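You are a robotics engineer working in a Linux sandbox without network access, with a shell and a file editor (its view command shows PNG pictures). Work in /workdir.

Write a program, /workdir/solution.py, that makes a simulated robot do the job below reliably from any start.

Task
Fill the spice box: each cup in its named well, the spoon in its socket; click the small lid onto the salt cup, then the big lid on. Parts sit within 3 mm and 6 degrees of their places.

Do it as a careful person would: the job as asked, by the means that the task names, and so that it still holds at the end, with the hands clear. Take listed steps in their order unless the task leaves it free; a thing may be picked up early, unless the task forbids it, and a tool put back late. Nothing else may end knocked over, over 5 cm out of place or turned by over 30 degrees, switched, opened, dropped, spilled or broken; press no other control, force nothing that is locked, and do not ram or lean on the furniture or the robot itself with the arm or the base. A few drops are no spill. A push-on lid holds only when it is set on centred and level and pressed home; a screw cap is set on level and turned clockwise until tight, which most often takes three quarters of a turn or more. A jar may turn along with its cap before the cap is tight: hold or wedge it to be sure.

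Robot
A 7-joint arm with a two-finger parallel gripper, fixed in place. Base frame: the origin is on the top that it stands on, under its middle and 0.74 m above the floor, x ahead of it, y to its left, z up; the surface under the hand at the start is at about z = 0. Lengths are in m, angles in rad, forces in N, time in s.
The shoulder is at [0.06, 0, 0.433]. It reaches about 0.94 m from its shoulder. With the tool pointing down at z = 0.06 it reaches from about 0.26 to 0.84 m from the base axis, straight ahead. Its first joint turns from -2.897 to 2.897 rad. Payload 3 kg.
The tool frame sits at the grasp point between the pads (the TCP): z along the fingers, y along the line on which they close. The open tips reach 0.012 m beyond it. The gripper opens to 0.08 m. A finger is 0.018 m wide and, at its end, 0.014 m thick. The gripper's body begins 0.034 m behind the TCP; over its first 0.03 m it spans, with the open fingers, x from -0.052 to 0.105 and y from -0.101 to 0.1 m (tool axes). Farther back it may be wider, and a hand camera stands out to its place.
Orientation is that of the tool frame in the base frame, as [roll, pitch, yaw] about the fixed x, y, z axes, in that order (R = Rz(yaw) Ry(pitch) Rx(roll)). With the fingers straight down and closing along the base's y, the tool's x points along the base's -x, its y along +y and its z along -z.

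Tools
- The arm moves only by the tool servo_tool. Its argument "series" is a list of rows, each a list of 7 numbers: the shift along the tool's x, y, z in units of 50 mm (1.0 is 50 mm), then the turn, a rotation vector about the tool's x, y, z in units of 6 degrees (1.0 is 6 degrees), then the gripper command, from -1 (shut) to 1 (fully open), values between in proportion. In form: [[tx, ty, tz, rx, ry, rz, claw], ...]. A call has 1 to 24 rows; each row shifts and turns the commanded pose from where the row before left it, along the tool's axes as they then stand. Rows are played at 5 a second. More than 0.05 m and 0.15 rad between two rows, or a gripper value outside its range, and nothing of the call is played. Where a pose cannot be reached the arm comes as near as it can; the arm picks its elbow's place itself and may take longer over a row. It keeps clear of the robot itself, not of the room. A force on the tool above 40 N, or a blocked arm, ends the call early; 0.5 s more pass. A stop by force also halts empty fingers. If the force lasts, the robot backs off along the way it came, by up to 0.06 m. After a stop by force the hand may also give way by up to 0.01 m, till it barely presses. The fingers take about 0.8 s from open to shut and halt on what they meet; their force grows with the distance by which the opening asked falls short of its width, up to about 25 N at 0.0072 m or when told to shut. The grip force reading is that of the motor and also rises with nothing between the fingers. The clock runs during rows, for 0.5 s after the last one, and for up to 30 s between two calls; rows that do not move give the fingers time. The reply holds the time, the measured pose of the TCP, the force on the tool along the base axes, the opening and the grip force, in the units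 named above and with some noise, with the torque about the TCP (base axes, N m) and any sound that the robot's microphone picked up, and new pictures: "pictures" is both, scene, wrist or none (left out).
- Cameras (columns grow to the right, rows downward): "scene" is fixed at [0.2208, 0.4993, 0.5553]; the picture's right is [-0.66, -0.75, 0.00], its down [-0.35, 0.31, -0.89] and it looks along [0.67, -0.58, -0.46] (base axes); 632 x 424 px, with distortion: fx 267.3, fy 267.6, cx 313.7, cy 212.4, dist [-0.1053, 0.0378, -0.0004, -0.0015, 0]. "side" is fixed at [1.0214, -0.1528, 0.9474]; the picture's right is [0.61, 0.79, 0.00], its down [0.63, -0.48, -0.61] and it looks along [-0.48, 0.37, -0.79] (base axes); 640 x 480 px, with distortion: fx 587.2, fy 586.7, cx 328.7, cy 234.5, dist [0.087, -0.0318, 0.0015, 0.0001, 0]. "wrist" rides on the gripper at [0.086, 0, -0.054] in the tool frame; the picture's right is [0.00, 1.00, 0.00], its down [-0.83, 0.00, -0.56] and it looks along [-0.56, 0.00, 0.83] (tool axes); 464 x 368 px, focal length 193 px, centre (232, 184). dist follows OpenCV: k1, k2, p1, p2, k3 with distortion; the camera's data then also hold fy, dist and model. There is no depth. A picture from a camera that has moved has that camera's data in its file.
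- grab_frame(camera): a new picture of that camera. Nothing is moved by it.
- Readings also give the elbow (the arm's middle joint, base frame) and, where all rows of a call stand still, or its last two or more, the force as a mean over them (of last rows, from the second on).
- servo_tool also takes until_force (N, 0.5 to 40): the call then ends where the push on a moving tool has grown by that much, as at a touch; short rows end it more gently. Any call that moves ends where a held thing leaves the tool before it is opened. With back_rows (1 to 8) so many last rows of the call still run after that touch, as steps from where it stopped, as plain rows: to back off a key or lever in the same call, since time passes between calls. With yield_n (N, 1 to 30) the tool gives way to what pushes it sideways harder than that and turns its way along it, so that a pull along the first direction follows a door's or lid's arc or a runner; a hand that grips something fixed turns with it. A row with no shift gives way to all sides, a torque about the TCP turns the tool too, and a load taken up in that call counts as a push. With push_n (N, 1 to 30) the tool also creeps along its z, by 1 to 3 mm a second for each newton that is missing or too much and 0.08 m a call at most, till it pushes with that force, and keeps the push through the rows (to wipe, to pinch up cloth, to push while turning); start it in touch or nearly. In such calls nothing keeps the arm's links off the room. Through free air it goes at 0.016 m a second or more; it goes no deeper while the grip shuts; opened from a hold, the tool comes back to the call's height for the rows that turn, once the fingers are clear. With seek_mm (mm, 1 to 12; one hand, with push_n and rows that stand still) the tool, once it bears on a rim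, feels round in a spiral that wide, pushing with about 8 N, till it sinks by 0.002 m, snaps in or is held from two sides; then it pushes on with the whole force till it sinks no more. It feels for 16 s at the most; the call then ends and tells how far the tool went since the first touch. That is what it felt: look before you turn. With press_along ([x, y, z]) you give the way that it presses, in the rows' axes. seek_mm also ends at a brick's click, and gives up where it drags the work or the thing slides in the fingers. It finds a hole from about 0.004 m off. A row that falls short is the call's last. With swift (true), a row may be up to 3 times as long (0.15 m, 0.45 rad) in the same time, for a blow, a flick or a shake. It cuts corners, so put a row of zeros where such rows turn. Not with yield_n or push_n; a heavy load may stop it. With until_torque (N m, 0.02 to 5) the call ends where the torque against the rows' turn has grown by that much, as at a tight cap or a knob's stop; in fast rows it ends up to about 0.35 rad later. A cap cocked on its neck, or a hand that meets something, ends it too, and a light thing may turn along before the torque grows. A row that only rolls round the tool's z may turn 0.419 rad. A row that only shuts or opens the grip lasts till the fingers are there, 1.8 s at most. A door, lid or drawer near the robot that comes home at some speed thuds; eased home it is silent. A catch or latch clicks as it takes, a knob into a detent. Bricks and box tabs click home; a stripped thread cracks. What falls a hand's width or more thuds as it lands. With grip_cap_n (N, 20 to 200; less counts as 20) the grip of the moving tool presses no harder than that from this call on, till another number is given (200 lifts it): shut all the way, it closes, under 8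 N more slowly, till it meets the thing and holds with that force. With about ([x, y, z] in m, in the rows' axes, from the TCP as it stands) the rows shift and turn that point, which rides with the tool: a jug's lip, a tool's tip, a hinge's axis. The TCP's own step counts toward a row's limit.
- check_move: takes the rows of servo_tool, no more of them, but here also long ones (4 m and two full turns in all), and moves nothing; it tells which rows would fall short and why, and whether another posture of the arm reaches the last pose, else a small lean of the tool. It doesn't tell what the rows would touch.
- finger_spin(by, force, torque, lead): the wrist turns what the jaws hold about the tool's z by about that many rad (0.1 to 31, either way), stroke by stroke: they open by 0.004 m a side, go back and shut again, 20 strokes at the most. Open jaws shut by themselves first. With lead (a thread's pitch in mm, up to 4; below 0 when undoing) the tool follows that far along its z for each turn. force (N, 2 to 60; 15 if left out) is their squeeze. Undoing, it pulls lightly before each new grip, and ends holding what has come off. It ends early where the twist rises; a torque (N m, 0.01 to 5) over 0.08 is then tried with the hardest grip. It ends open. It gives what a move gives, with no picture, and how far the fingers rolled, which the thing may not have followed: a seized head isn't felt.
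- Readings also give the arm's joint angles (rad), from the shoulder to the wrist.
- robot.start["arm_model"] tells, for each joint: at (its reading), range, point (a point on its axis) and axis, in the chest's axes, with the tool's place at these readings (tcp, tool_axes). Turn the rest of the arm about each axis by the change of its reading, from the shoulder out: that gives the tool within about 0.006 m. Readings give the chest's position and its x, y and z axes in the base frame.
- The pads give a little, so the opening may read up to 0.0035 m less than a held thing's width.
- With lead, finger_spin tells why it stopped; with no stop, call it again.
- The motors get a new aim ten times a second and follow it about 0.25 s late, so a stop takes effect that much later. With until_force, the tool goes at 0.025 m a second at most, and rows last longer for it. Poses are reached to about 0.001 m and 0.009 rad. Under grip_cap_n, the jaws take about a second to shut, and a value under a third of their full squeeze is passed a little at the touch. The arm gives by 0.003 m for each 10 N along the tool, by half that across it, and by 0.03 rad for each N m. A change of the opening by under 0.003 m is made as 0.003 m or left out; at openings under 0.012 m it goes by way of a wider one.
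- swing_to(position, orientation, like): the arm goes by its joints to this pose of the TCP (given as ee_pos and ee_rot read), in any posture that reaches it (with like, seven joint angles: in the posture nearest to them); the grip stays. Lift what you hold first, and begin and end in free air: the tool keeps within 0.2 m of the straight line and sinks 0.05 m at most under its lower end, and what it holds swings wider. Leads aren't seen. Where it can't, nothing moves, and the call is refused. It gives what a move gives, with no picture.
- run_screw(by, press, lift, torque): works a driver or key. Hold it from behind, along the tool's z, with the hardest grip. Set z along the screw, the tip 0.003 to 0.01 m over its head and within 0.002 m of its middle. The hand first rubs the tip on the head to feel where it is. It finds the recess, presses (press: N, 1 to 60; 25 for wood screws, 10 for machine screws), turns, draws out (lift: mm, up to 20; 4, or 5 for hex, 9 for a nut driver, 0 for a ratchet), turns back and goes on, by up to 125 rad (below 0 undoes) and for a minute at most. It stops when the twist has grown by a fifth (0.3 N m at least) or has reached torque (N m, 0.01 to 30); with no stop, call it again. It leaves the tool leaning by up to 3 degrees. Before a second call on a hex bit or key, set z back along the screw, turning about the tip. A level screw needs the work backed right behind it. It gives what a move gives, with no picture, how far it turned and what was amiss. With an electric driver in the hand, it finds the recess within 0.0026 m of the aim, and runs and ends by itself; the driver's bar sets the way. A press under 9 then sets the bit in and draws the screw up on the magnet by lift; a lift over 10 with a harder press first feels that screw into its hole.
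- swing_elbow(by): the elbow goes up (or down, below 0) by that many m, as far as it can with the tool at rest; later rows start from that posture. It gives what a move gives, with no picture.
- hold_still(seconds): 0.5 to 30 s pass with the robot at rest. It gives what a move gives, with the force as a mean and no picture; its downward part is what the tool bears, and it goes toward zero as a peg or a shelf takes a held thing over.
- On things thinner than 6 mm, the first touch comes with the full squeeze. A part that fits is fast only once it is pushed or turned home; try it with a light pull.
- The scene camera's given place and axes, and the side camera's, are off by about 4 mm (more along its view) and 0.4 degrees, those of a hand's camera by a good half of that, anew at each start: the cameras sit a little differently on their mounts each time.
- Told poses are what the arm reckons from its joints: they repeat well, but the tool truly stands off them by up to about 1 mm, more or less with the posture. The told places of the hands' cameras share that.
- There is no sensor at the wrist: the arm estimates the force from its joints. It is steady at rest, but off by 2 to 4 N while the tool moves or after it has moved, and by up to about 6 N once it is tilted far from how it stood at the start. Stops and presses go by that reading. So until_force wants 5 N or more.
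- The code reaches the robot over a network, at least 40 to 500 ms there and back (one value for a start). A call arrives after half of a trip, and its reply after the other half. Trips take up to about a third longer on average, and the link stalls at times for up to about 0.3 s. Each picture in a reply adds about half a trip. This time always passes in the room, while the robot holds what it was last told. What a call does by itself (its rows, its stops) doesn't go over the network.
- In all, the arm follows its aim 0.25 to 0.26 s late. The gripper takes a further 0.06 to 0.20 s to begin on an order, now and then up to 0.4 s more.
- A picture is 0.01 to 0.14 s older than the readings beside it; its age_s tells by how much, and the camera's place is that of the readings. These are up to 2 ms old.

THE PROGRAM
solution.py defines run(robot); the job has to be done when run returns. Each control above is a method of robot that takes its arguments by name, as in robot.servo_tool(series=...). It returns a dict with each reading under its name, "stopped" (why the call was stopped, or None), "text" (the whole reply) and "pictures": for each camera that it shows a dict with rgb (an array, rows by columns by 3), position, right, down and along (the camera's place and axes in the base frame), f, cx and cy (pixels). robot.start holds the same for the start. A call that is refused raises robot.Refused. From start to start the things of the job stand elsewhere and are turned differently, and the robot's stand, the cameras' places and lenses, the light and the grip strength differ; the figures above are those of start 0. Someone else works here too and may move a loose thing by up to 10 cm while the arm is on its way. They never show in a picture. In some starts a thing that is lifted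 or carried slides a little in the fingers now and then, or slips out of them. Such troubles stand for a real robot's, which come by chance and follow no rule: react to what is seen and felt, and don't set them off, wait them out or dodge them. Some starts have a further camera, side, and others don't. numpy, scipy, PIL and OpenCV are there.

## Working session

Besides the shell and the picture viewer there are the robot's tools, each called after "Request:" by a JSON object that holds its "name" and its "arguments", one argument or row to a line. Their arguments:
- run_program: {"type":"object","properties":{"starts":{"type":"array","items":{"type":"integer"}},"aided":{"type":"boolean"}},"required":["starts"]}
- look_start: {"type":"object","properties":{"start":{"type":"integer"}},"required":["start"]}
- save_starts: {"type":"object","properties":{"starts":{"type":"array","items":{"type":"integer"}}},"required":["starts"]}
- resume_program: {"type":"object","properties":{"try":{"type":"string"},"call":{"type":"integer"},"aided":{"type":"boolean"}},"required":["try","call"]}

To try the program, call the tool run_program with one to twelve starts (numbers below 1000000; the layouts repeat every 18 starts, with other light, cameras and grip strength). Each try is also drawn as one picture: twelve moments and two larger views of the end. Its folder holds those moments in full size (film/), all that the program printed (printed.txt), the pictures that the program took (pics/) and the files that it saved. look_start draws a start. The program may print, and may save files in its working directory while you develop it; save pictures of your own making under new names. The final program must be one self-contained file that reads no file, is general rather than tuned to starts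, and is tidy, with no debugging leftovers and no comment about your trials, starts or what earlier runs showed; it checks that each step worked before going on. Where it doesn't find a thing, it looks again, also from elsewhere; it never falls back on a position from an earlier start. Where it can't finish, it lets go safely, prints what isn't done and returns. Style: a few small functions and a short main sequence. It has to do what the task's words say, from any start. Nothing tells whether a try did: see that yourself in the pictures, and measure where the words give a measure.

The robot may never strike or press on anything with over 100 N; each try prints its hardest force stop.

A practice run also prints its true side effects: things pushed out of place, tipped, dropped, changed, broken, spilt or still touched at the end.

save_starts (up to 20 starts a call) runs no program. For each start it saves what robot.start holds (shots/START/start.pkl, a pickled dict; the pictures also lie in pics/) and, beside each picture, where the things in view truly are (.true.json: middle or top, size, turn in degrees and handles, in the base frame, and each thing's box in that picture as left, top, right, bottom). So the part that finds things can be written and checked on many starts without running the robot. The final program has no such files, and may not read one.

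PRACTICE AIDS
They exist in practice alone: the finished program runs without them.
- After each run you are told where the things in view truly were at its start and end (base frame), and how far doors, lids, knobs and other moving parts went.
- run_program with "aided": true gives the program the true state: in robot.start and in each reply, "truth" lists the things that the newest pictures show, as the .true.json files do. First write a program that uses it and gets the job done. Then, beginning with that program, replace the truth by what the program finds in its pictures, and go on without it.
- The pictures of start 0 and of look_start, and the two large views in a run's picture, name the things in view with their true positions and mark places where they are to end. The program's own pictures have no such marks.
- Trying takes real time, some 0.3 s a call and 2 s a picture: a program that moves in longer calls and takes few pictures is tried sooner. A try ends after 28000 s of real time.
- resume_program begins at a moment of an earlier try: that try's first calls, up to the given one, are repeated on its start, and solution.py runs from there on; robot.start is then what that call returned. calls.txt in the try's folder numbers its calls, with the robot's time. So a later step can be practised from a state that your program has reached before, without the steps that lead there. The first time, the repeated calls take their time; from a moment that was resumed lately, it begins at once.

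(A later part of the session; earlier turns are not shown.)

```bash
cd /workdir; sed -n 800,1100p dev/sol.py; cat dev/wrap.py; cat dev/mk.sh; cat dev/odd.sh
```

```text
    def plan_aside(self, name, axis, spots):
        """The grasp pose, release pose and spot that best stand the part up; a missed grip gives way to another."""
        kind, plans = KINDS[name], []
        for shift in (-0.005, -0.02, -0.036) if kind is CUP else (kind.grip_z - kind.z - 0.004,):
            plans += sorted((self.plan_righting(name, axis, shift, spot) for spot in spots), key=lambda plan: plan[0])[:1]
        plans = sorted((plan for plan in plans if plan[0] < np.inf), key=lambda plan: plan[0])
        if not plans:
            raise Stuck(f"the {name} is out of the hand's reach")
        _, grasp, release, spot, slant = plans[self.misses % len(plans)]
        if slant > max(40, np.arccos(axis[2]) / DEG - 30) and apart(spot, grasp) < 0.04:
            raise Stuck(f"there is no room to stand the {name} up")
        return grasp, release, spot

    def route(self, name):
        """The plan to the part's place or, if no one grip suits both ends, to a free spot on the way."""
        cost, grasp, release = self.plan(name, self.goal_of(name))
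        if cost < np.inf:
            return grasp, release, None
        spots = [spot for spot in self.free_spots(name) if name in SPICES and apart(spot, self.where[name]) > 0.03]
        return self.plan_aside(name, UPRIGHT, spots)

    # ------------------------------------------------------------ handling

    def measure_part(self, name):
        """Update the part's place from a close view with the hand turned as it will grasp."""
        kind = KINDS[name]
        if kind is SPOON:
            self.find(name, unwind(self.arm.pose[3], self.where[name]), 0.0)
            ahead = self.arm.pose[3]
            view = self.arm.look_at(at(self.where[name], 0.048) + polar(0.035, ahead), ahead, 0.0, 0.12)
            self.where[name], self.spoon_yaw = spoon_bowl(view, self.where[name])
            return
        try:
            grasp = self.route(name)[0]
        except Stuck:
            self.find(name, bearing(self.where[name]) + 90 * DEG, 0.0)
            grasp = self.route(name)[0]
        view = self.find(name, *grasp[3:])
        self.where[name], _ = fit_part(view, kind, self.where[name], [0.005, 0.005, 0.0001])

    def draw_nearer(self, name):
        """Drag the big lid towards the base with the fingertips until its knob is in easy reach."""
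        arm = self.arm
        for _ in range(8):
            self.find(name, bearing(self.where[name]), 0.0)
            radius, ahead = apart(self.where[name], SHOULDER), bearing(self.where[name])
            if radius < EASY_REACH:
                return
            touch = np.array([*at(SHOULDER, 0.04) + polar(min(radius - 0.045, 0.83), ahead), ahead + 178 * DEG, -35 * DEG])
            arm.claw = -1.0
            arm.travel(touch + 0.035 * UP)
            if arm.probe(touch - 0.012 * UP, 7):
                press = arm.pose + (arm.measured()[0][2] - arm.pose[2] - 0.006) * UP
                arm.move(press, press - level(0.04, ahead), step=0.021)
            arm.rise()
            self.where[name] = self.where[name] - polar(0.03, ahead)

    def pick(self, name, grasp):
        """Take the part and lift it.  Returns the way from the TCP to its ring (ahead, left, up), or None."""
        arm, kind = self.arm, KINDS[name]
        approach = max(0.09 - grasp[2], 0.04) * UP
        if reach_margin((grasp + approach)[None])[0] < 0.01:
            approach[:3] = -rotation(grasp).apply(approach[:3])
        arm.claw = kind.opening / 0.04 - 1
        arm.travel(grasp + approach)
        if not arm.probe(grasp, 6) or arm.pose[2] < grasp[2] + 0.003:
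            arm.grip(0.0)
        self.misses = 0 if arm.holds(kind) else self.misses + 1
        if self.misses:
            arm.grip(kind.opening)
            arm.move(grasp + approach)
            return None
        gap = self.where[name] - arm.measured()[0]
        arm.load, self.rest = kind, off_stand(grasp, kind.radius + 0.02)
        arm.move(grasp + 0.008 * UP, self.rest + 0.008 * UP, self.rest + 0.012 * UP, self.rest + approach, step=0.015)
        return np.array([gap @ polar(1.0, grasp[3]), 0.0, gap[2]])

    def set_down(self, pose):
        """Stand the held part on what lies under pose, and let go."""
        opening = self.arm.load.opening
        self.arm.travel(pose + 0.04 * UP)
        self.arm.probe(pose - 0.016 * UP, 6)
        self.arm.grip(opening)
        self.arm.rise()

    def poke(self, kind, aim):
        """Lower the held part at aim; True if it went home."""
        arm = self.arm
        if not arm.probe(aim + 0.02 * UP, 7):
            lag = at(arm.pose[:3] - arm.measured()[0], 0.0)
            arm.probe(aim + np.append(lag, [0, 0]) - 0.006 * UP * (kind is not SPOON), 6)
        short = arm.measured()[0][2] - aim[2]
        if kind.knob and (short < 0.013 or arm.clicked):
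            arm.probe(arm.pose - 0.016 * UP, 24)
        return arm.clicked if kind.knob else short < 0.006

    def seat(self, name, release, offset, attempt):
        """Carry the held part to its place and feel round for the way in; True once it is let go there."""
        arm, kind = self.arm, KINDS[name]

        def home():
            return np.array([*self.goal_of(name) - Rotation.from_euler("z", release[3]).apply(offset), *release[3:]])

        hover = max(0.035, 0.105 - home()[2]) * UP
        arm.travel(home() + hover)
        if kind is not BIG_LID and not self.refit_box(arm.look()):
            self.measure_box(*release[3:])
            arm.travel(home() + hover)
        arm.clicked = False
        for step in (0, *range(1 + attempt % 3 * 5, 6 + attempt % 3 * 5)):
            if self.poke(kind, home() + level(0.0011 * np.sqrt(step), release[3] + 2.4 * step - 2.1)):
                arm.grip(kind.release)
                arm.rise()
                return True
            arm.move(arm.pose + max(home()[2] + 0.022 - arm.pose[2], 0.005) * UP, step=0.01)
        return False

    def seen_in_place(self, name, heading):
        """Whether a new, slanting view shows the part sitting in its place."""
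        kind = KINDS[name]
        view = self.arm.look_at(self.place_of(name), heading, 0.0, 0.2)
        if kind is not BIG_LID and not self.refit_box(view):
            return False
        place = self.place_of(name)
        if kind is SPOON:
            return has_brass(view, place)
        centre, support = fit_part(view, kind, place, [0.002, 0.002, 0.0003])
        return support > 0.6 and apart(centre, place) < (0.006 if kind is BIG_LID else 0.003)

    def in_place(self, name):
        """Whether the part is seen in its place; glare can hide it from one side."""
        return any(self.seen_in_place(name, heading) for heading in self.arm.pose[3] + np.array([0, 90, 180]) * DEG)

    def bring(self, name, attempt):
        """Take the standing part to its place, or on its way there; True once it is in its place."""
        if name == "big lid":
            self.draw_nearer(name)
            self.measure_box(*self.route(name)[1][3:])
        self.measure_part(name)
        grasp, release, spot = self.route(name)
        self.vacant.append((off_stand(self.where[name], KINDS[name].radius + 0.02), KINDS[name]))
        offset = self.pick(name, grasp)
        if offset is None:
            return False
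        if spot is None and self.seat(name, release, offset, attempt):
            if not self.in_place(name):
                raise Lost(self.place_of(name))
            return True
        self.set_down(self.rest if spot is None else release)
        self.where[name] = self.vacant[-1][0] if spot is None else spot
        return False

    def rescue(self, name):
        """Find a part that has got away and stand it on the tray or table again; True if it fell into its place."""
        kind = KINDS[name]
        if kind is not BIG_LID and apart(self.lost[name], self.where["box"]) < 0.2:
            self.measure_box(self.arm.pose[3], 0.0)
        if kind is SPOON:
            del self.lost[name]
            return self.in_place(name)
        centre, axis = self.locate(name, self.lost[name])
        self.where[name] = self.lost[name] = centre
        upright = axis[2] > 0.995
        if upright and np.linalg.norm(centre - self.place_of(name)) < 0.004 and (kind is CUP or self.arm.clicked):
            return True
        if upright and abs(centre[2] - kind.z) < 0.006 and apart(centre, self.where["box"]) > BOX.radius:
            del self.lost[name]
            return False
        grasp, release, spot = self.plan_aside(name, UPRIGHT if upright else axis, self.free_spots(name))
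        if self.pick(name, grasp) is not None:
            self.set_down(release)
            self.where[name] = self.lost[name] = spot
        return False

    def attempt(self, name, count):
        """One go at a part, which is put back if the arm gets stuck with it; True once it is in its place."""
        try:
            if self.arm.twisted():
                self.arm.straighten()
            return self.rescue(name) if name in self.lost else self.bring(name, count)
        finally:
            if self.arm.load:
                self.set_down(self.rest)

    def deliver(self, *names):
        """Bring these parts to their places, starting over whenever a step does not work.

        A part that gives trouble again and again waits until the others are out of its way.
        """
        tries, self.arm.clicked = dict.fromkeys(names, 0), False
        while tries:
            name = min(tries, key=lambda name: (tries[name] // 5, -self.urgency(name)))
            tries[name] += 1
            try:
                if self.attempt(name, tries[name] - 1):
                    self.placed.append(name)
                    del tries[name]
            except Lost as loss:
                self.lost[name] = loss.args[0]
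            except Stuck:
                if self.arm.load or tries[name] > 15:
                    raise
                tries[name] += -tries[name] % 5
            if tries.get(name, 0) >= 20:
                raise Stuck(f"the {name} does not go into its place")

    def stand_clear(self):
        """Lower what is still held onto whatever lies under it, and lift the hand away."""
        arm = self.arm
        with suppress(Lost):
            if arm.load:
                arm.probe(arm.pose + (0.02 - arm.pose[2]) * UP, 6)
                arm.grip(arm.load.opening)
        arm.move(within_reach(arm.pose + max(0.2 - arm.pose[2], 0) * UP))


def run(robot):
    job = Job(robot)
    try:
        job.survey()
        job.deliver(*SPICES)
        for name in ("spoon", "small lid", "big lid"):
            job.deliver(name)
    except (Stuck, robot.Refused) as trouble:
        left = [name for name in KINDS if name != "box" and name not in job.placed]
        print(f"Stopped: {trouble}. Not in place: {', '.join(left)}.")
    job.stand_clear()


# ================= development wrapper =================
import pickle as _pk, traceback as _tb
np.set_printoptions(precision=4, suppress=True, linewidth=220)
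_f = open("dbg.txt", "w")
_LOG, _TR, _S = [], {}, {"tag": "", "job": None, "t": 0, "sup": 0}
_DROP = {}  #DROP
_N = {**{n: n + " cup" for n in SPICES}, "spoon": "spice spoon", "box": "spice box", "small lid": "small lid", "big lid": "big lid"}
def _P(*a): print("%6.1f" % _S["t"], *a, file=_f, flush=True)
class _Proxy:
    def __init__(s, r):
        s.r = r; s.start = r.start; s.Refused = r.Refused; s.n = 0; s.note(r.start, "start", {})
    def note(s, rep, what, kw):
        _S["t"] = rep.get("t", _S["t"])
        for t in rep.get("truth", []):
            old = _TR.get(t["name"])
            if old and t["name"] in _N.values() and max(t["foot_top_z"][0], old["foot_top_z"][0]) < 0.0045 and np.linalg.norm(np.subtract(old["centre"], t["centre"])) > 0.004: _P("  MOVED", t["name"], old["centre"], t["centre"])
            _TR[t["name"]] = t
        j = _S["job"]
        e = {k: v for k, v in rep.items() if k not in ("text", "truth", "arm_model")}
        e.update(what=what, tag=_S["tag"], n=s.n, opts={k: v for k, v in kw.items() if k != "series"})
        if j: e["pose"] = j.arm.pose.copy()
        if rep.get("pictures"):
            e["truth"] = dict(_TR)
            if j: e.update(where=dict(j.where), yaw=j.box_yaw, angles=dict(j.angles), placed=list(j.placed), mount=j.arm.mount.copy(), pose=j.arm.pose.copy(), held=j.arm.load and _S.get('part'))
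        _LOG.append(e)
        if rep.get("stopped") and "row's line" not in rep["stopped"]: _P("  STOP", rep["stopped"][:90], rep["ee_pos"])
        if rep.get("heard"): _P("  heard", rep["heard"])
        return rep
    def __getattr__(s, name):
        def call(**kw):
            s.n += 1
            if name == "servo_tool" and _S.get("force") and _S["tag"].startswith("seat") and len(kw["series"]) > 3:
                _S["force"] = False; rows = kw["series"]; k = int(_RNG.integers(len(rows) // 4 + 1, min(len(rows), 21)))
                claw = min(rows[0][6] + (_S["job"].arm.load.width + 0.016) / 0.04, 1.0)
                kw["series"] = rows[:k] + [r[:6] + [claw] for r in (rows[k:k + 1] + [[0.0] * 7] * 6)[:min(4, 24 - k)]]
                _P("  FORCED drop at row", k, "of", len(rows))
            return s.note(getattr(s.r, name)(**kw), name, kw)
        return call
def _err(name, p):
    t = _TR.get(_N[name])
    return "" if t is None else "err %s" % ((np.array(p[:2]) - t["centre"][:2]) * 1000).round(1)
def _hook(cls, name, after=None, tag=False):
    old = getattr(cls, name)
    def new(self, *a, **k):
        prev = _S["tag"]
        if isinstance(self, Job): _S["job"] = self
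        if tag: _S["tag"] = (prev + "/" if prev else "") + name + " " + (a[0] if a and isinstance(a[0], str) else "")
        try: out = old(self, *a, **k)
        finally: _S["tag"] = prev
        if after: after(self, a, out)
        return out
    setattr(cls, name, new)
_d = lambda p: "%s h%+.0f t%+.0f r%.3f" % (p[:3].round(4), np.degrees(p[3] - bearing(p)), np.degrees(p[4]), apart(p, SHOULDER))
_hook(Job, "survey", lambda s, a, o: _P("SURVEY", {n: round(np.degrees(v + s.box_yaw)) for n, v in s.angles.items()}), True)
_hook(Job, "calibrate", lambda s, a, o: _P("mount", (s.arm.mount[:3] * 1000).round(2), np.degrees(s.arm.mount[3:]).round(2), _err("box", s.where["box"])))
_hook(Job, "search", lambda s, a, o: _P("  SEARCH", a[0], s.where[a[0]]), True)
_hook(Job, "measure_box", lambda s, a, o: _P("  fullbox"), True)
_hook(Job, "refit_box", lambda s, a, o: _P("  box", "ok" if o else "FAILED", s.where["box"][:2], "%.2f" % np.degrees(s.box_yaw), _err("box", s.where["box"]), "sup %.2f" % _S["sup"]))
_hook(Job, "measure_part", lambda s, a, o: _P("PART", a[0], s.where[a[0]], _err(a[0], s.where[a[0]]), "yaw %.0f" % np.degrees(s.spoon_yaw) if a[0] == "spoon" else "sup %.2f" % _S["sup"]), True)
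_hook(Job, "pick", lambda s, a, o: _P("  pick", "ok" if o is not None else "FAILED", _d(a[1]), "off", o if o is None else (o * 1000).round(1), "q", np.round(s.arm.reply["joint angles"], 1)), True)
_hook(Job, "seat", lambda s, a, o: _P("  seat", "ok" if o else "FAILED", _d(a[1])), True)
_hook(Job, "poke", lambda s, a, o: _P("    poke", "ok" if o else "miss", ((s.arm.measured()[0] - a[1][:3]) * 1000).round(1)))
_hook(Job, "draw_nearer", lambda s, a, o: _P("  drawn r %.3f" % apart(s.where[a[0]], SHOULDER)), True)
_hook(Job, "seen_in_place", lambda s, a, o: _P("  in_place", "ok" if o else "FAILED", "sup %.2f" % _S["sup"], _TR.get(_N[a[0]], {}).get("centre"), _TR.get(_N[a[0]], {}).get("tilt")), True)
_hook(Job, "set_down", lambda s, a, o: _P("  SETDOWN", _d(a[0])), True)
_hook(Arm, "straighten", lambda s, a, o: _P("  STRAIGHT", np.round(s.reply["joint angles"], 1)))
_hook(Job, "plan_aside", lambda s, a, o: _P("  ASIDE", _d(o[0]), "->", _d(o[1])))
_si = Stuck.__init__
def _stuck(self, *a): _si(self, *a); _P("  STUCK", *a)
Stuck.__init__ = _stuck
_hook(Job, "rescue", lambda s, a, o: _P("  RESCUED", a[0], o), True)
_hook(Arm, "take_measured", lambda s, a, o: _P("  resync", _d(s.pose), np.round(s.reply["joint angles"], 1)) if _S["job"] else None)
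_fit, _stray, _bring = fit, locate_stray, Job.bring
def fit(*a, **k):
    out = _fit(*a, **k); _S["sup"] = out[1]; return out
def _stray_line(tag, name, c, ax):
    t = _TR.get(_N[name], {"centre": [0, 0, 0]}); off = {CUP: -0.0215, SMALL_LID: 0.001, BIG_LID: 0.004}[KINDS[name]]
    _P("  " + tag, name, c, "err", ((c + off * ax - t["centre"]) * 1000).round(0), "lean %.0f true %s" % (np.degrees(np.arccos(min(ax[2], 1))), t.get("tilt")))
def locate_stray(views, name, near, reach, taken):
    out = _stray(views, name, near, reach, taken); _stray_line("stray %.2f" % out[0], name, out[1], out[2]); return out
_hook(Job, "locate", lambda s, a, o: _stray_line("STRAY", a[0], *o), True)
def bring(self, name, attempt):
    _S["part"] = name; _S["force"] = attempt == 0 and _RNG.random() < _DROP.get(name, _DROP.get("cup", 0) if name in SPICES else 0)
    return _bring(self, name, attempt)
Job.bring = bring
_run = run
def run(robot):
    global _RNG
    _RNG = np.random.default_rng(int(robot.start["pictures"]["wrist"]["rgb"].sum()))
    try: _run(_Proxy(robot))
    except Exception:
        _P(_tb.format_exc()); print(_tb.format_exc()[-400:])
    finally: _pk.dump(_LOG, open("log.pkl", "wb"))
#!/bin/sh
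cat /workdir/dev/sol.py /workdir/dev/wrap.py | sed "s/^_DROP = {}  #DROP/_DROP = dict($1)/" > /workdir/solution.py
python3 -m py_compile /workdir/solution.py
#!/bin/bash
# odd.sh RUN : unusual lines of each start
for d in /workdir/runs/$1_start*; do echo "== $(basename $d) $(cat $d/printed.txt | head -c 300)"; grep -E "FAILED|MOVED|STOP|SEARCH|SETDOWN|miss|STRAY|STUCK|STRAIGHT|ASIDE|RESCUED|FORCED|fullbox|Trace|Error|heard.*thud" $d/dbg.txt | cut -c1-${2:-150}; done
```

```bash
cd /workdir; ls runs | tail -30; grep -h "stray 0" runs/02[3-5]_start*/dbg.txt runs/01[89]_start*/dbg.txt runs/020*/dbg.txt runs/021*/dbg.txt runs/022*/dbg.txt | awk '{print}' | cut -c1-130 | head -150
```

```text
017_start3
017_start5
017_start7
018_start18
018_start19
018_start20
018_start21
018_start24
018_start27
018_start29
018_start30
018_start31
018_start32
018_start34
018_start35
019_start24
020_start29
021_start24
022_start24
022_start29
022_start35
023_start35
024_start24
025_start12
025_start15
025_start3
025_start36
025_start44
025_start5
025_start50
  88.0   stray 0.65 turmeric [0.3144 0.2774 0.0452] err [ 1. -0. -4.] lean 7 true 0
 140.3   stray 0.68 turmeric [0.3143 0.2776 0.0452] err [ 0. -0. -4.] lean 5 true 0
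 212.1   stray 0.70 turmeric [0.5447 0.2767 0.0451] err [ 0. -1. -2.] lean 1 true 0
 267.1   stray 0.72 turmeric [0.5452 0.2772 0.0443] err [-0. -1. -3.] lean 1 true 0
 383.2   stray 0.66 lentils [0.5058 0.263  0.0508] err [-1. -0. -1.] lean 15 true 11
 437.8   stray 0.68 lentils [0.5048 0.2632 0.0484] err [-1. -2. -4.] lean 12 true 11
 511.3   stray 0.71 lentils [0.5444 0.2773 0.0449] err [-1. -1. -3.] lean 0 true 0
 565.6   stray 0.72 lentils [0.5445 0.2772 0.0454] err [-0. -0. -2.] lean 1 true 0
 671.4   stray 0.64 cumin [0.425  0.3702 0.0432] err [-1. -1. -0.] lean 2 true 0
 726.2   stray 0.67 cumin [0.4255 0.3701 0.0422] err [-1. -1. -1.] lean 2 true 0
 830.9   stray 0.30 chilli [0.5147 0.4216 0.034 ] err [ 0.  3. -1.] lean 83 true 92
 885.3   stray 0.32 chilli [0.5162 0.4181 0.0316] err [ 1. -1. -0.] lean 91 true 92
 958.2   stray 0.65 chilli [0.5361 0.2692 0.0463] err [-0. -1. -1.] lean 2 true 0
1011.3   stray 0.67 chilli [0.5363 0.2695 0.0455] err [-1. -1. -2.] lean 1 true 0
1114.1   stray 0.39 salt [0.5895 0.2751 0.0324] err [ 0. -1.  1.] lean 88 true 90
1168.5   stray 0.40 salt [0.589  0.2748 0.0318] err [-0. -2.  0.] lean 88 true 90
1243.3   stray 0.64 salt [0.4228 0.377  0.0441] err [-0. -0.  1.] lean 2 true 0
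1298.2   stray 0.66 salt [0.4222 0.3768 0.0433] err [-1. -1. -0.] lean 1 true 0
1433.8   stray 0.58 mustard [0.5328 0.3081 0.0466] err [-0. -1. -1.] lean 1 true 0
1487.8   stray 0.62 mustard [0.5329 0.3083 0.0453] err [-1. -1. -2.] lean 1 true 0
 107.4   stray 0.45 lentils [0.2732 0.4422 0.0439] err [ 0. -0.  1.] lean 73 true 73
 158.8   stray 0.46 lentils [0.2728 0.4417 0.0429] err [-0. -1.  0.] lean 75 true 73
 227.7   stray 0.67 lentils [0.2675 0.2031 0.0458] err [-0.  1. -2.] lean 3 true 0
 280.3   stray 0.67 lentils [0.2676 0.2022 0.0448] err [-0.  1. -3.] lean 1 true 0
 501.5   stray 0.43 fennel [0.2864 0.3409 0.0476] err [-0.  1. -1.] lean 61 true 61
 553.9   stray 0.49 fennel [0.2862 0.3409 0.0475] err [-0.  1. -1.] lean 61 true 61
 621.5   stray 0.68 fennel [0.3624 0.1931 0.045 ] err [ 0.  0. -3.] lean 1 true 0
 674.6   stray 0.69 fennel [0.3619 0.1924 0.0473] err [ 1. -0. -0.] lean 2 true 0
 123.9   stray 0.66 lentils [ 0.4334 -0.0677  0.0408] err [-2.  0. -3.] lean 4 true 0
 178.2   stray 0.70 lentils [ 0.4322 -0.0681  0.0405] err [-1.  0. -3.] lean 2 true 0
 330.7   stray 0.35 chilli [0.4135 0.0603 0.0394] err [-154.    4.   -9.] lean 0 true 90
 385.8   stray 0.37 chilli [0.4081 0.0603 0.0444] err [-155.    4.   -3.] lean 15 true 90
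 456.3   stray 0.32 chilli [0.4112 0.0625 0.0412] err [-155.    5.   -7.] lean 5 true 90
 512.4   stray 0.38 chilli [0.4086 0.0621 0.0444] err [-154.    7.   -3.] lean 15 true 90
 581.1   stray 0.33 chilli [0.4096 0.0626 0.0442] err [-153.    7.   -4.] lean 14 true 90
 636.0   stray 0.38 chilli [0.4108 0.0613 0.0437] err [-153.    7.   -4.] lean 12 true 90
 713.1   stray 0.32 chilli [0.4108 0.0609 0.0435] err [-153.    7.   -4.] lean 12 true 90
 768.3   stray 0.36 chilli [0.4121 0.0607 0.0433] err [-153.    7.   -5.] lean 11 true 90
 857.1   stray 0.42 salt [ 0.6174 -0.1003  0.0554] err [ 1. -2. -0.] lean 16 true 25
 912.4   stray 0.43 salt [ 0.617  -0.1006  0.054 ] err [-0. -3. -2.] lean 17 true 25
 988.1   stray 0.66 salt [ 0.569  -0.1856  0.0479] err [-1.  0.  0.] lean 2 true 0
1042.8   stray 0.66 salt [ 0.5689 -0.1861  0.0489] err [0. 1. 1.] lean 4 true 0
1240.2   stray 0.42 mustard [ 0.5588 -0.086   0.049 ] err [-4. -6. -6.] lean 10 true 23
1297.1   stray 0.42 mustard [ 0.5577 -0.0867  0.0476] err [-5. -5. -8.] lean 6 true 23
1369.8   stray 0.69 mustard [ 0.5655 -0.1835  0.0436] err [-0.  0. -4.] lean 4 true 0
1426.6   stray 0.71 mustard [ 0.5658 -0.1838  0.0442] err [-1. -0. -3.] lean 2 true 0
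1521.0   stray 0.31 chilli [0.412  0.0632 0.0407] err [-155.    6.   -8.] lean 4 true 90
1576.5   stray 0.36 chilli [0.412  0.0655 0.0396] err [-156.    9.   -9.] lean 1 true 90
1643.0   stray 0.33 chilli [0.4109 0.0643 0.0407] err [-157.   10.   -8.] lean 3 true 90
1700.0   stray 0.36 chilli [0.4086 0.0639 0.0445] err [-154.    8.   -3.] lean 15 true 90
1771.4   stray 0.34 chilli [0.4147 0.0643 0.0406] err [-154.    7.   -8.] lean 4 true 90
1828.2   stray 0.38 chilli [0.4117 0.0653 0.0398] err [-156.    9.   -9.] lean 2 true 90
1888.8   stray 0.31 chilli [0.4111 0.0651 0.0413] err [-157.    7.   -7.] lean 5 true 90
1946.4   stray 0.35 chilli [0.4079 0.0625 0.0448] err [-154.    7.   -3.] lean 16 true 90
2016.8   stray 0.31 chilli [0.4151 0.0647 0.0403] err [-154.    8.   -8.] lean 3 true 90
2073.6   stray 0.38 chilli [0.4095 0.0622 0.0432] err [-155.    8.   -5.] lean 10 true 90
2139.8   stray 0.30 chilli [0.4122 0.0659 0.0396] err [-156.   10.   -9.] lean 1 true 90
2196.1   stray 0.36 chilli [0.4098 0.0659 0.0405] err [-157.   10.   -8.] lean 3 true 90
2262.7   stray 0.32 chilli [0.4202 0.066  0.0463] err [-156.    7.   -0.] lean 25 true 90
2319.7   stray 0.35 chilli [0.4108 0.0657 0.0402] err [-156.    9.   -8.] lean 3 true 90
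2386.5   stray 0.33 chilli [0.4104 0.0648 0.0395] err [-157.    9.   -9.] lean 1 true 90
2442.6   stray 0.36 chilli [0.4109 0.0662 0.0425] err [-156.    7.   -6.] lean 8 true 90
2509.0   stray 0.33 chilli [0.4106 0.064  0.04  ] err [-157.    8.   -9.] lean 2 true 90
2564.9   stray 0.36 chilli [0.4071 0.0643 0.0447] err [-155.    8.   -3.] lean 15 true 90
2638.8   stray 0.33 chilli [0.4076 0.0634 0.0447] err [-155.    6.   -3.] lean 16 true 90
2695.2   stray 0.36 chilli [0.41   0.0652 0.0398] err [-157.    9.   -9.] lean 2 true 90
 162.3   stray 0.54 salt [0.5525 0.2826 0.0499] err [0. 0. 1.] lean 7 true 0
 213.4   stray 0.58 salt [0.5522 0.282  0.0497] err [-1.  3.  0.] lean 2 true 0
  91.5   stray 0.69 turmeric [0.3876 0.0122 0.0448] err [-0.  0. -3.] lean 2 true 0
 146.6   stray 0.70 turmeric [0.3866 0.0119 0.0442] err [-0.  0. -3.] lean 2 true 0
 361.9   stray 0.61 chilli [0.553  0.0374 0.0962] err [ 0. -0. -1.] lean 5 true 0
 417.5   stray 0.62 chilli [0.5526 0.0385 0.0949] err [ 0.  1. -3.] lean 3 true 0
 492.5   stray 0.66 chilli [ 0.3952 -0.12    0.045 ] err [-0.  0. -2.] lean 2 true 0
 549.5   stray 0.67 chilli [ 0.3962 -0.1189  0.0446] err [-0.  1. -3.] lean 4 true 0
 658.4   stray 0.61 mustard [ 0.5263 -0.1416  0.0427] err [-1. -1. -1.] lean 7 true 0
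 714.9   stray 0.70 mustard [ 0.5281 -0.1415  0.0405] err [ 1.  1. -3.] lean 3 true 0
  77.8   stray 0.61 turmeric [0.2593 0.4394 0.0454] err [ 0. -2. -4.] lean 9 true 0
 129.8   stray 0.65 turmeric [0.2583 0.4374 0.0459] err [ 1.  0. -3.] lean 5 true 0
 230.1   stray 0.65 cumin [0.3607 0.2054 0.0461] err [ 0. -0. -1.] lean 1 true 0
 284.0   stray 0.68 cumin [0.3596 0.2056 0.0442] err [ 0.  1. -3.] lean 3 true 0
 424.0   stray 0.32 mustard [0.1956 0.5328 0.0394] err [-75.  66. -54.] lean 1 true 0
 479.2   stray 0.39 mustard [0.2026 0.5364 0.0464] err [-78.  68. -45.] lean 26 true 0
 545.6   stray 0.37 mustard [0.2025 0.538  0.0464] err [-77.  69. -45.] lean 26 true 0
 598.4   stray 0.37 mustard [0.1982 0.5319 0.0463] err [-79.  66. -46.] lean 17 true 0
 663.0   stray 0.38 mustard [0.2018 0.5365 0.0464] err [-77.  66. -46.] lean 22 true 0
 716.1   stray 0.38 mustard [0.1983 0.5323 0.0447] err [-78.  64. -48.] lean 15 true 0
 781.6   stray 0.38 mustard [0.1977 0.539  0.0457] err [-79.  66. -46.] lean 21 true 0
 835.6   stray 0.38 mustard [0.2023 0.5346 0.0462] err [-78.  66. -45.] lean 24 true 0
1286.6   stray 0.39 turmeric [0.2601 0.4381 0.0443] err [-1. -0. -5.] lean 5 true 0
1340.5   stray 0.43 turmeric [0.2597 0.4378 0.0494] err [-0. -2.  0.] lean 6 true 0
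1403.2   stray 0.40 turmeric [0.26   0.4375 0.0491] err [-1. -2. -0.] lean 7 true 0
1457.4   stray 0.45 turmeric [0.2585 0.4378 0.0464] err [-1. -1. -3.] lean 3 true 0
1520.1   stray 0.39 turmeric [0.2603 0.4369 0.0491] err [-1. -2. -0.] lean 7 true 0
1574.6   stray 0.42 turmeric [0.2588 0.4379 0.0454] err [ 0. -0. -4.] lean 3 true 0
1637.4   stray 0.39 turmeric [0.2584 0.4374 0.0503] err [-1. -3.  1.] lean 9 true 0
1690.1   stray 0.43 turmeric [0.2583 0.4381 0.0472] err [-1.  0. -2.] lean 3 true 0
1752.8   stray 0.40 turmeric [0.2587 0.4376 0.0507] err [-1. -3.  2.] lean 10 true 0
1806.8   stray 0.43 turmeric [0.2585 0.4384 0.0453] err [ 0.  0. -4.] lean 3 true 0
1869.1   stray 0.36 mustard [0.2017 0.537  0.0467] err [-63.  60. -45.] lean 23 true 0
1924.0   stray 0.39 mustard [0.1974 0.5307 0.0449] err [-65.  58. -48.] lean 16 true 0
1987.9   stray 0.36 mustard [0.2014 0.5364 0.046 ] err [-63.  59. -46.] lean 23 true 0
2042.5   stray 0.39 mustard [0.198  0.5335 0.0446] err [-65.  59. -48.] lean 16 true 0
2107.7   stray 0.38 mustard [0.191  0.5365 0.0395] err [-66.  62. -54.] lean 1 true 0
2161.9   stray 0.37 mustard [0.1998 0.5368 0.0455] err [-64.  59. -47.] lean 20 true 0
2226.6   stray 0.39 mustard [0.2014 0.5375 0.0461] err [-64.  60. -46.] lean 23 true 0
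2280.5   stray 0.37 mustard [0.1903 0.5282 0.0457] err [-64.  59. -47.] lean 19 true 0
2343.4   stray 0.38 mustard [0.1969 0.5347 0.0403] err [-61.  60. -53.] lean 3 true 0
2397.2   stray 0.37 mustard [0.1903 0.5292 0.0448] err [-63.  58. -48.] lean 15 true 0
2461.0   stray 0.67 fennel [0.3642 0.1103 0.0481] err [-1. -1.  1.] lean 3 true 0
2514.2   stray 0.68 fennel [0.3639 0.1113 0.0451] err [-0.  0. -2.] lean 3 true 0
2940.5   stray 0.39 turmeric [0.2586 0.4366 0.0513] err [-1. -2.  2.] lean 5 true 0
2995.1   stray 0.44 turmeric [0.2591 0.4384 0.0493] err [-2.  0. -0.] lean 4 true 0
3058.2   stray 0.42 turmeric [0.258  0.439  0.0505] err [-2. -2.  1.] lean 6 true 0
3112.2   stray 0.45 turmeric [0.2585 0.4379 0.0466] err [ 0. -1. -3.] lean 5 true 0
3175.3   stray 0.41 turmeric [0.2588 0.4396 0.0478] err [-2. -2. -2.] lean 6 true 0
3229.8   stray 0.46 turmeric [0.2587 0.4384 0.0464] err [ 0. -1. -3.] lean 5 true 0
3293.0   stray 0.42 turmeric [0.2607 0.4383 0.0469] err [-0.  0. -3.] lean 4 true 0
3347.3   stray 0.46 turmeric [0.2605 0.4396 0.0449] err [-1. -1. -4.] lean 7 true 0
3410.2   stray 0.41 turmeric [0.2587 0.4387 0.0503] err [-2. -2.  1.] lean 8 true 0
3464.4   stray 0.46 turmeric [0.2583 0.4381 0.0453] err [-0.  0. -4.] lean 4 true 0
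3527.0   stray 0.37 mustard [0.1949 0.5368 0.0405] err [-60.  59. -53.] lean 3 true 0
3580.4   stray 0.37 mustard [0.2007 0.5372 0.0458] err [-61.  58. -46.] lean 21 true 0
3644.6   stray 0.38 mustard [0.1904 0.5354 0.0395] err [-63.  59. -54.] lean 1 true 0
3698.0   stray 0.38 mustard [0.2006 0.5368 0.0458] err [-60.  57. -46.] lean 20 true 0
3764.1   stray 0.38 mustard [0.1912 0.5362 0.0394] err [-63.  60. -54.] lean 1 true 0
3818.3   stray 0.37 mustard [0.1987 0.5317 0.0454] err [-61.  56. -47.] lean 16 true 0
3882.2   stray 0.37 mustard [0.203  0.5372 0.0467] err [-60.  58. -45.] lean 25 true 0
3935.7   stray 0.38 mustard [0.1983 0.532  0.0452] err [-62.  56. -47.] lean 18 true 0
4002.1   stray 0.38 mustard [0.2015 0.5362 0.046 ] err [-60.  57. -46.] lean 23 true 0
4056.6   stray 0.39 mustard [0.2015 0.5358 0.0456] err [-60.  57. -47.] lean 20 true 0
4358.0   stray 0.67 fennel [0.369  0.1185 0.0451] err [-1. -0. -2.] lean 3 true 0
4411.7   stray 0.69 fennel [0.3684 0.1194 0.0447] err [-1. -0. -3.] lean 2 true 0
4487.1   stray 0.67 fennel [0.3691 0.1184 0.0448] err [-0.  0. -3.] lean 1 true 0
4540.3   stray 0.69 fennel [0.3688 0.119  0.0449] err [-0.  0. -3.] lean 2 true 0
4624.8   stray 0.38 turmeric [0.2609 0.4386 0.0458] err [-1. -0. -4.] lean 5 true 0
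4677.9   stray 0.42 turmeric [0.2598 0.4382 0.049 ] err [-1. -1. -0.] lean 4 true 0
4740.7   stray 0.38 turmeric [0.2588 0.4391 0.0468] err [ 1. -0. -3.] lean 6 true 0
4793.7   stray 0.43 turmeric [0.2607 0.4396 0.0464] err [-2. -2. -3.] lean 11 true 0
4856.4   stray 0.39 turmeric [0.2589 0.4389 0.0469] err [ 1. -1. -3.] lean 6 true 0
4910.6   stray 0.42 turmeric [0.2582 0.4386 0.0469] err [ 0. -1. -2.] lean 8 true 0
4973.3   stray 0.39 turmeric [0.2589 0.4383 0.051 ] err [-1. -2.  2.] lean 5 true 0
5027.2   stray 0.43 turmeric [0.2592 0.4388 0.0509] err [-2. -1.  1.] lean 5 true 0
5089.9   stray 0.38 turmeric [0.2589 0.4395 0.0468] err [ 0. -1. -3.] lean 6 true 0
5143.1   stray 0.43 turmeric [0.2593 0.4389 0.0498] err [-2. -2.  0.] lean 5 true 0
 299.7   stray 0.33 fennel [ 0.4841 -0.2637  0.0466] err [88. 74. -5.] lean 27 true 92
 353.2   stray 0.39 fennel [ 0.4974 -0.2558  0.0455] err [90. 75. -7.] lean 20 true 92
 412.1   stray 0.39 fennel [ 0.496  -0.2568  0.0452] err [90. 75. -7.] lean 18 true 92
 466.7   stray 0.40 fennel [ 0.4986 -0.258   0.046 ] err [91. 75. -6.] lean 23 true 92
 525.7   stray 0.38 fennel [ 0.4923 -0.257   0.0391] err [ 92.  72. -14.] lean 0 true 92
 580.3   stray 0.39 fennel [ 0.4945 -0.2559  0.0444] err [90. 76. -8.] lean 15 true 92
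```

```bash
cd /workdir/dev; cat common.py; cat t15.py; cat t8.py; cat res.py
```

```text
import pickle,json,os,glob
import numpy as np, cv2
def load(s):
    d=pickle.load(open(f'/workdir/shots/{s}/start.pkl','rb'))
    T={}
    for f in glob.glob(f'/workdir/shots/{s}/pics/*.true.json'):
        for t in json.load(open(f))['things']:
            T[t['name']]=t
    return d,T
def mont(ims,cols,pad=2):
    h=max(i.shape[0] for i in ims); w=max(i.shape[1] for i in ims)
    rows=(len(ims)+cols-1)//cols
    M=np.zeros((rows*(h+pad),cols*(w+pad),3),np.uint8)
    for k,i in enumerate(ims):
        if i.ndim==2: i=np.dstack([i]*3)
        r,c=divmod(k,cols); M[r*(h+pad):r*(h+pad)+i.shape[0],c*(w+pad):c*(w+pad)+i.shape[1]]=i
    return M
def save(name,im):
    cv2.imwrite('/workdir/viz/'+name+'.png',im[...,::-1] if im.ndim==3 else im)
def rlog(run): return pickle.load(open(glob.glob(f'/workdir/runs/{run:03d}_*/log.pkl')[0],'rb'))
def up(im,k): return cv2.resize(im,None,fx=k,fy=k,interpolation=cv2.INTER_CUBIC)
def proj(c,P):
    P=np.asarray(P,float); d=P-c['position']
    z=d@c['along']; x=d@c['right']/z; y=d@c['down']/z
    if c.get('dist') is not None:
        k1,k2,p1,p2,k3=c['dist']; r2=x*x+y*y; g=1+r2*(k1+r2*(k2+r2*k3))
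        x,y=x*g+2*p1*x*y+p2*(r2+2*x*x), y*g+p1*(r2+2*y*y)+2*p2*x*y
    return np.stack([c['f']*x+c['cx'],c.get('fy',c['f'])*y+c['cy']],-1)
def ray(c,u,v):
    p=np.array([[[u,v]]],float)
    K=np.array([[c['f'],0,c['cx']],[0,c.get('fy',c['f']),c['cy']],[0,0,1]])
    x,y=cv2.undistortPoints(p,K,np.array(c.get('dist',np.zeros(5)),float))[0,0]
    d=x*c['right']+y*c['down']+c['along']; return d/np.linalg.norm(d)
def onz(c,u,v,z):
    d=ray(c,u,v); return c['position']+d*(z-c['position'][2])/d[2]
def tri(obs):
    A=np.zeros((3,3));b=np.zeros(3)
    for c,u,v in obs:
        d=ray(c,u,v);M=np.eye(3)-np.outer(d,d);A+=M;b+=M@c['position']
    return np.linalg.solve(A,b)
def top(c,cen,z,half,res):
    g=np.arange(-half,half,res); X,Y=np.meshgrid(cen[0]+g,cen[1]-g)
    uv=proj(c,np.dstack([X,Y,np.full_like(X,z)])).astype(np.float32)
    return cv2.remap(c['rgb'],uv[...,0],uv[...,1],cv2.INTER_CUBIC)
def circ(cen,r,z,n=90):
    a=np.linspace(0,2*np.pi,n,endpoint=False); return np.stack([cen[0]+r*np.cos(a),cen[1]+r*np.sin(a),np.full(n,z)],-1)
def samp(im,uv):
    from scipy.ndimage import map_coordinates as mc
    if im.ndim==2: return mc(im.astype(float),[uv[...,1],uv[...,0]],order=1,mode='nearest')
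    return np.stack([samp(im[...,k],uv) for k in range(im.shape[2])],-1)
np.set_printoptions(precision=4,suppress=True,linewidth=200)
def slog(run,start): return pickle.load(open(f'/workdir/runs/{run:03d}_start{start}/log.pkl','rb'))
from common import *
from sol import *
import sol,sys,time
from multiprocessing import Pool
N = {**{n: n + " cup" for n in SPICES}, "small lid": "small lid", "big lid": "big lid"}
def sets(run,s):
    out=[];cur=[]
    for e in slog(run,s):
        if e.get('pictures') and 'wrist' in e['pictures']:
            if e['tag'].startswith('rescue') and '/' not in e['tag']:
                cur.append(e)
                if len(cur)==4: out.append(cur); cur=[]
            else: cur=[]
    return out
def draw(v,kind,c,a):
    im=up(v.picture['rgb'],2); side=unit(np.cross(a,[0.6,0,-0.8])); F=np.array([side,np.cross(a,side),a])
    for d,col in ((0,(255,0,0)),(0.041,(0,255,0))) if kind is CUP else ((0,(255,0,0)),):
        for p in v.project(c-d*a+circle(0.0,kind.radius,24)@F): cv2.circle(im,tuple(((p+.5)*2-.5).round().astype(int).tolist()),1,col,-1)
    u=v.project((c-0.02*a)[None])[0]*2
    return cv2.getRectSubPix(im,(150,150),tuple(map(float,u)))
def one(a):
    run,s,k=a; E=sets(run,s)[k]; e=E[-1]; n=e['tag'][7:]
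    views=[View(x['pictures']['wrist'],x['mount'],235) for x in E]
    j=Job.__new__(Job); j.where=e['where']; j.box_yaw=e['yaw']; j.angles=e['angles']; j.placed=e['placed']
    T=e['truth'][N[n]]; near=np.array(T['centre'])+[0.03,-0.04,0]
    taken=[at(c,top-0.024) for c,_,o,top in j.obstacles(n) if KINDS[n] is CUP and o<0.035]
    for v in views:
        for o,kd in KINDS.items():
            if o!=n and kd in (CUP,SMALL_LID): v.hide(j.place_of(o) if o in j.placed else j.where[o],kd.radius+0.001)
    t=time.time(); sc,c,ax=locate_stray(views,n,near,0.1,np.array([SHOULDER,*taken]))
    print('   first %.2f'%sc); sc,c,ax=locate_stray(views,n,c-0.02*ax,0.018,np.array([SHOULDER,*taken]))
    if ax[2]>0.9: c,ax=fit_stray(views,KINDS[n],c,ax)
    mid=c-ax*(0.0215 if KINDS[n] is CUP else 0)
    print(a,n,'score %.2f'%sc,'err',((mid-T['centre'])*1000).round(0),'lean %.0f'%np.degrees(np.arccos(ax[2])),'true',T['tilt'],'%.0fs'%(time.time()-t),flush=True)
    return [draw(v,KINDS[n],c,ax) for v in views]
if __name__=='__main__':
    cv2.setNumThreads(1)
    C=eval(sys.argv[1]) if len(sys.argv)>1 else [(16,15,0),(16,15,1),(16,7,1),(16,7,2),(16,5,0),(16,3,0),(16,12,0),(16,8,0),(15,13,0),(12,13,0),(15,14,0),(15,14,1)]
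    with Pool(min(6,os.cpu_count())) as p: R=p.map(one,C)
    save('a',mont(sum(R,[]),12))
from common import *
import sys
def pics(run,s,t0,t1):
    L=slog(run,s); out=[]
    for e in L:
        if t0<=e.get('t',0)<=t1 and e.get('pictures') and 'wrist' in e['pictures']:
            im=e['pictures']['wrist']['rgb'].copy()
            cv2.putText(im,'%d %.0f %s'%(s,e['t'],e['tag'][:28]),(4,14),0,0.45,(255,255,0),1)
            out.append(im)
    return out
if __name__=='__main__':
    ims=pics(11,3,58,110)+pics(11,2,62,76)+pics(11,0,70,73)+pics(11,0,382,384)+pics(11,4,416,418)
    print(len(ims))
    save('a',mont(ims[:12],4))
    L=slog(11,3)
    for e in L:
        if e.get('truth') and 55<e['t']<125: print(e['t'],e['truth']['salt cup']['centre'],e['truth']['salt cup'].get('tilt'))
import sys, pickle
# res.py RUN START CALL BODYFILE : build solution.py that resumes with the job state of that call
run,s,call,body=int(sys.argv[1]),int(sys.argv[2]),int(sys.argv[3]),open(sys.argv[4]).read()
L=pickle.load(open(f'/workdir/runs/{run:03d}_start{s}/log.pkl','rb'))
e=[e for e in L if e['n']<=call and 'where' in e][-1]
st=dict(where={k:list(map(float,v)) for k,v in e['where'].items()},yaw=float(e['yaw']),angles={k:float(v) for k,v in e['angles'].items()},placed=e['placed'],mount=list(map(float,e['mount'])))
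names=list(L[0]['pictures'])
src=open('sol.py').read()+open('wrap.py').read().replace("_DROP = {}  #DROP","_DROP = dict(%s)"%(sys.argv[5] if len(sys.argv)>5 else ""))+f'''
def _run(robot):
    st={st!r}
    robot.start=dict(robot.start,pictures=dict.fromkeys({names!r}))
    job=Job(robot); _S["job"]=job; arm=job.arm
    job.where={{k:np.array(v) for k,v in st["where"].items()}}; job.box_yaw=st["yaw"]; job.angles=st["angles"]; job.placed=st["placed"]; arm.mount=np.array(st["mount"])
'''+''.join('    '+l+'\n' for l in body.splitlines())
src=src.replace('_RNG = np.random.default_rng(int(robot.start["pictures"]["wrist"]["rgb"].sum()))','_RNG = np.random.default_rng(%s)'%(sys.argv[6] if len(sys.argv)>6 else 0))
open('/workdir/solution.py','w').write(src)
```

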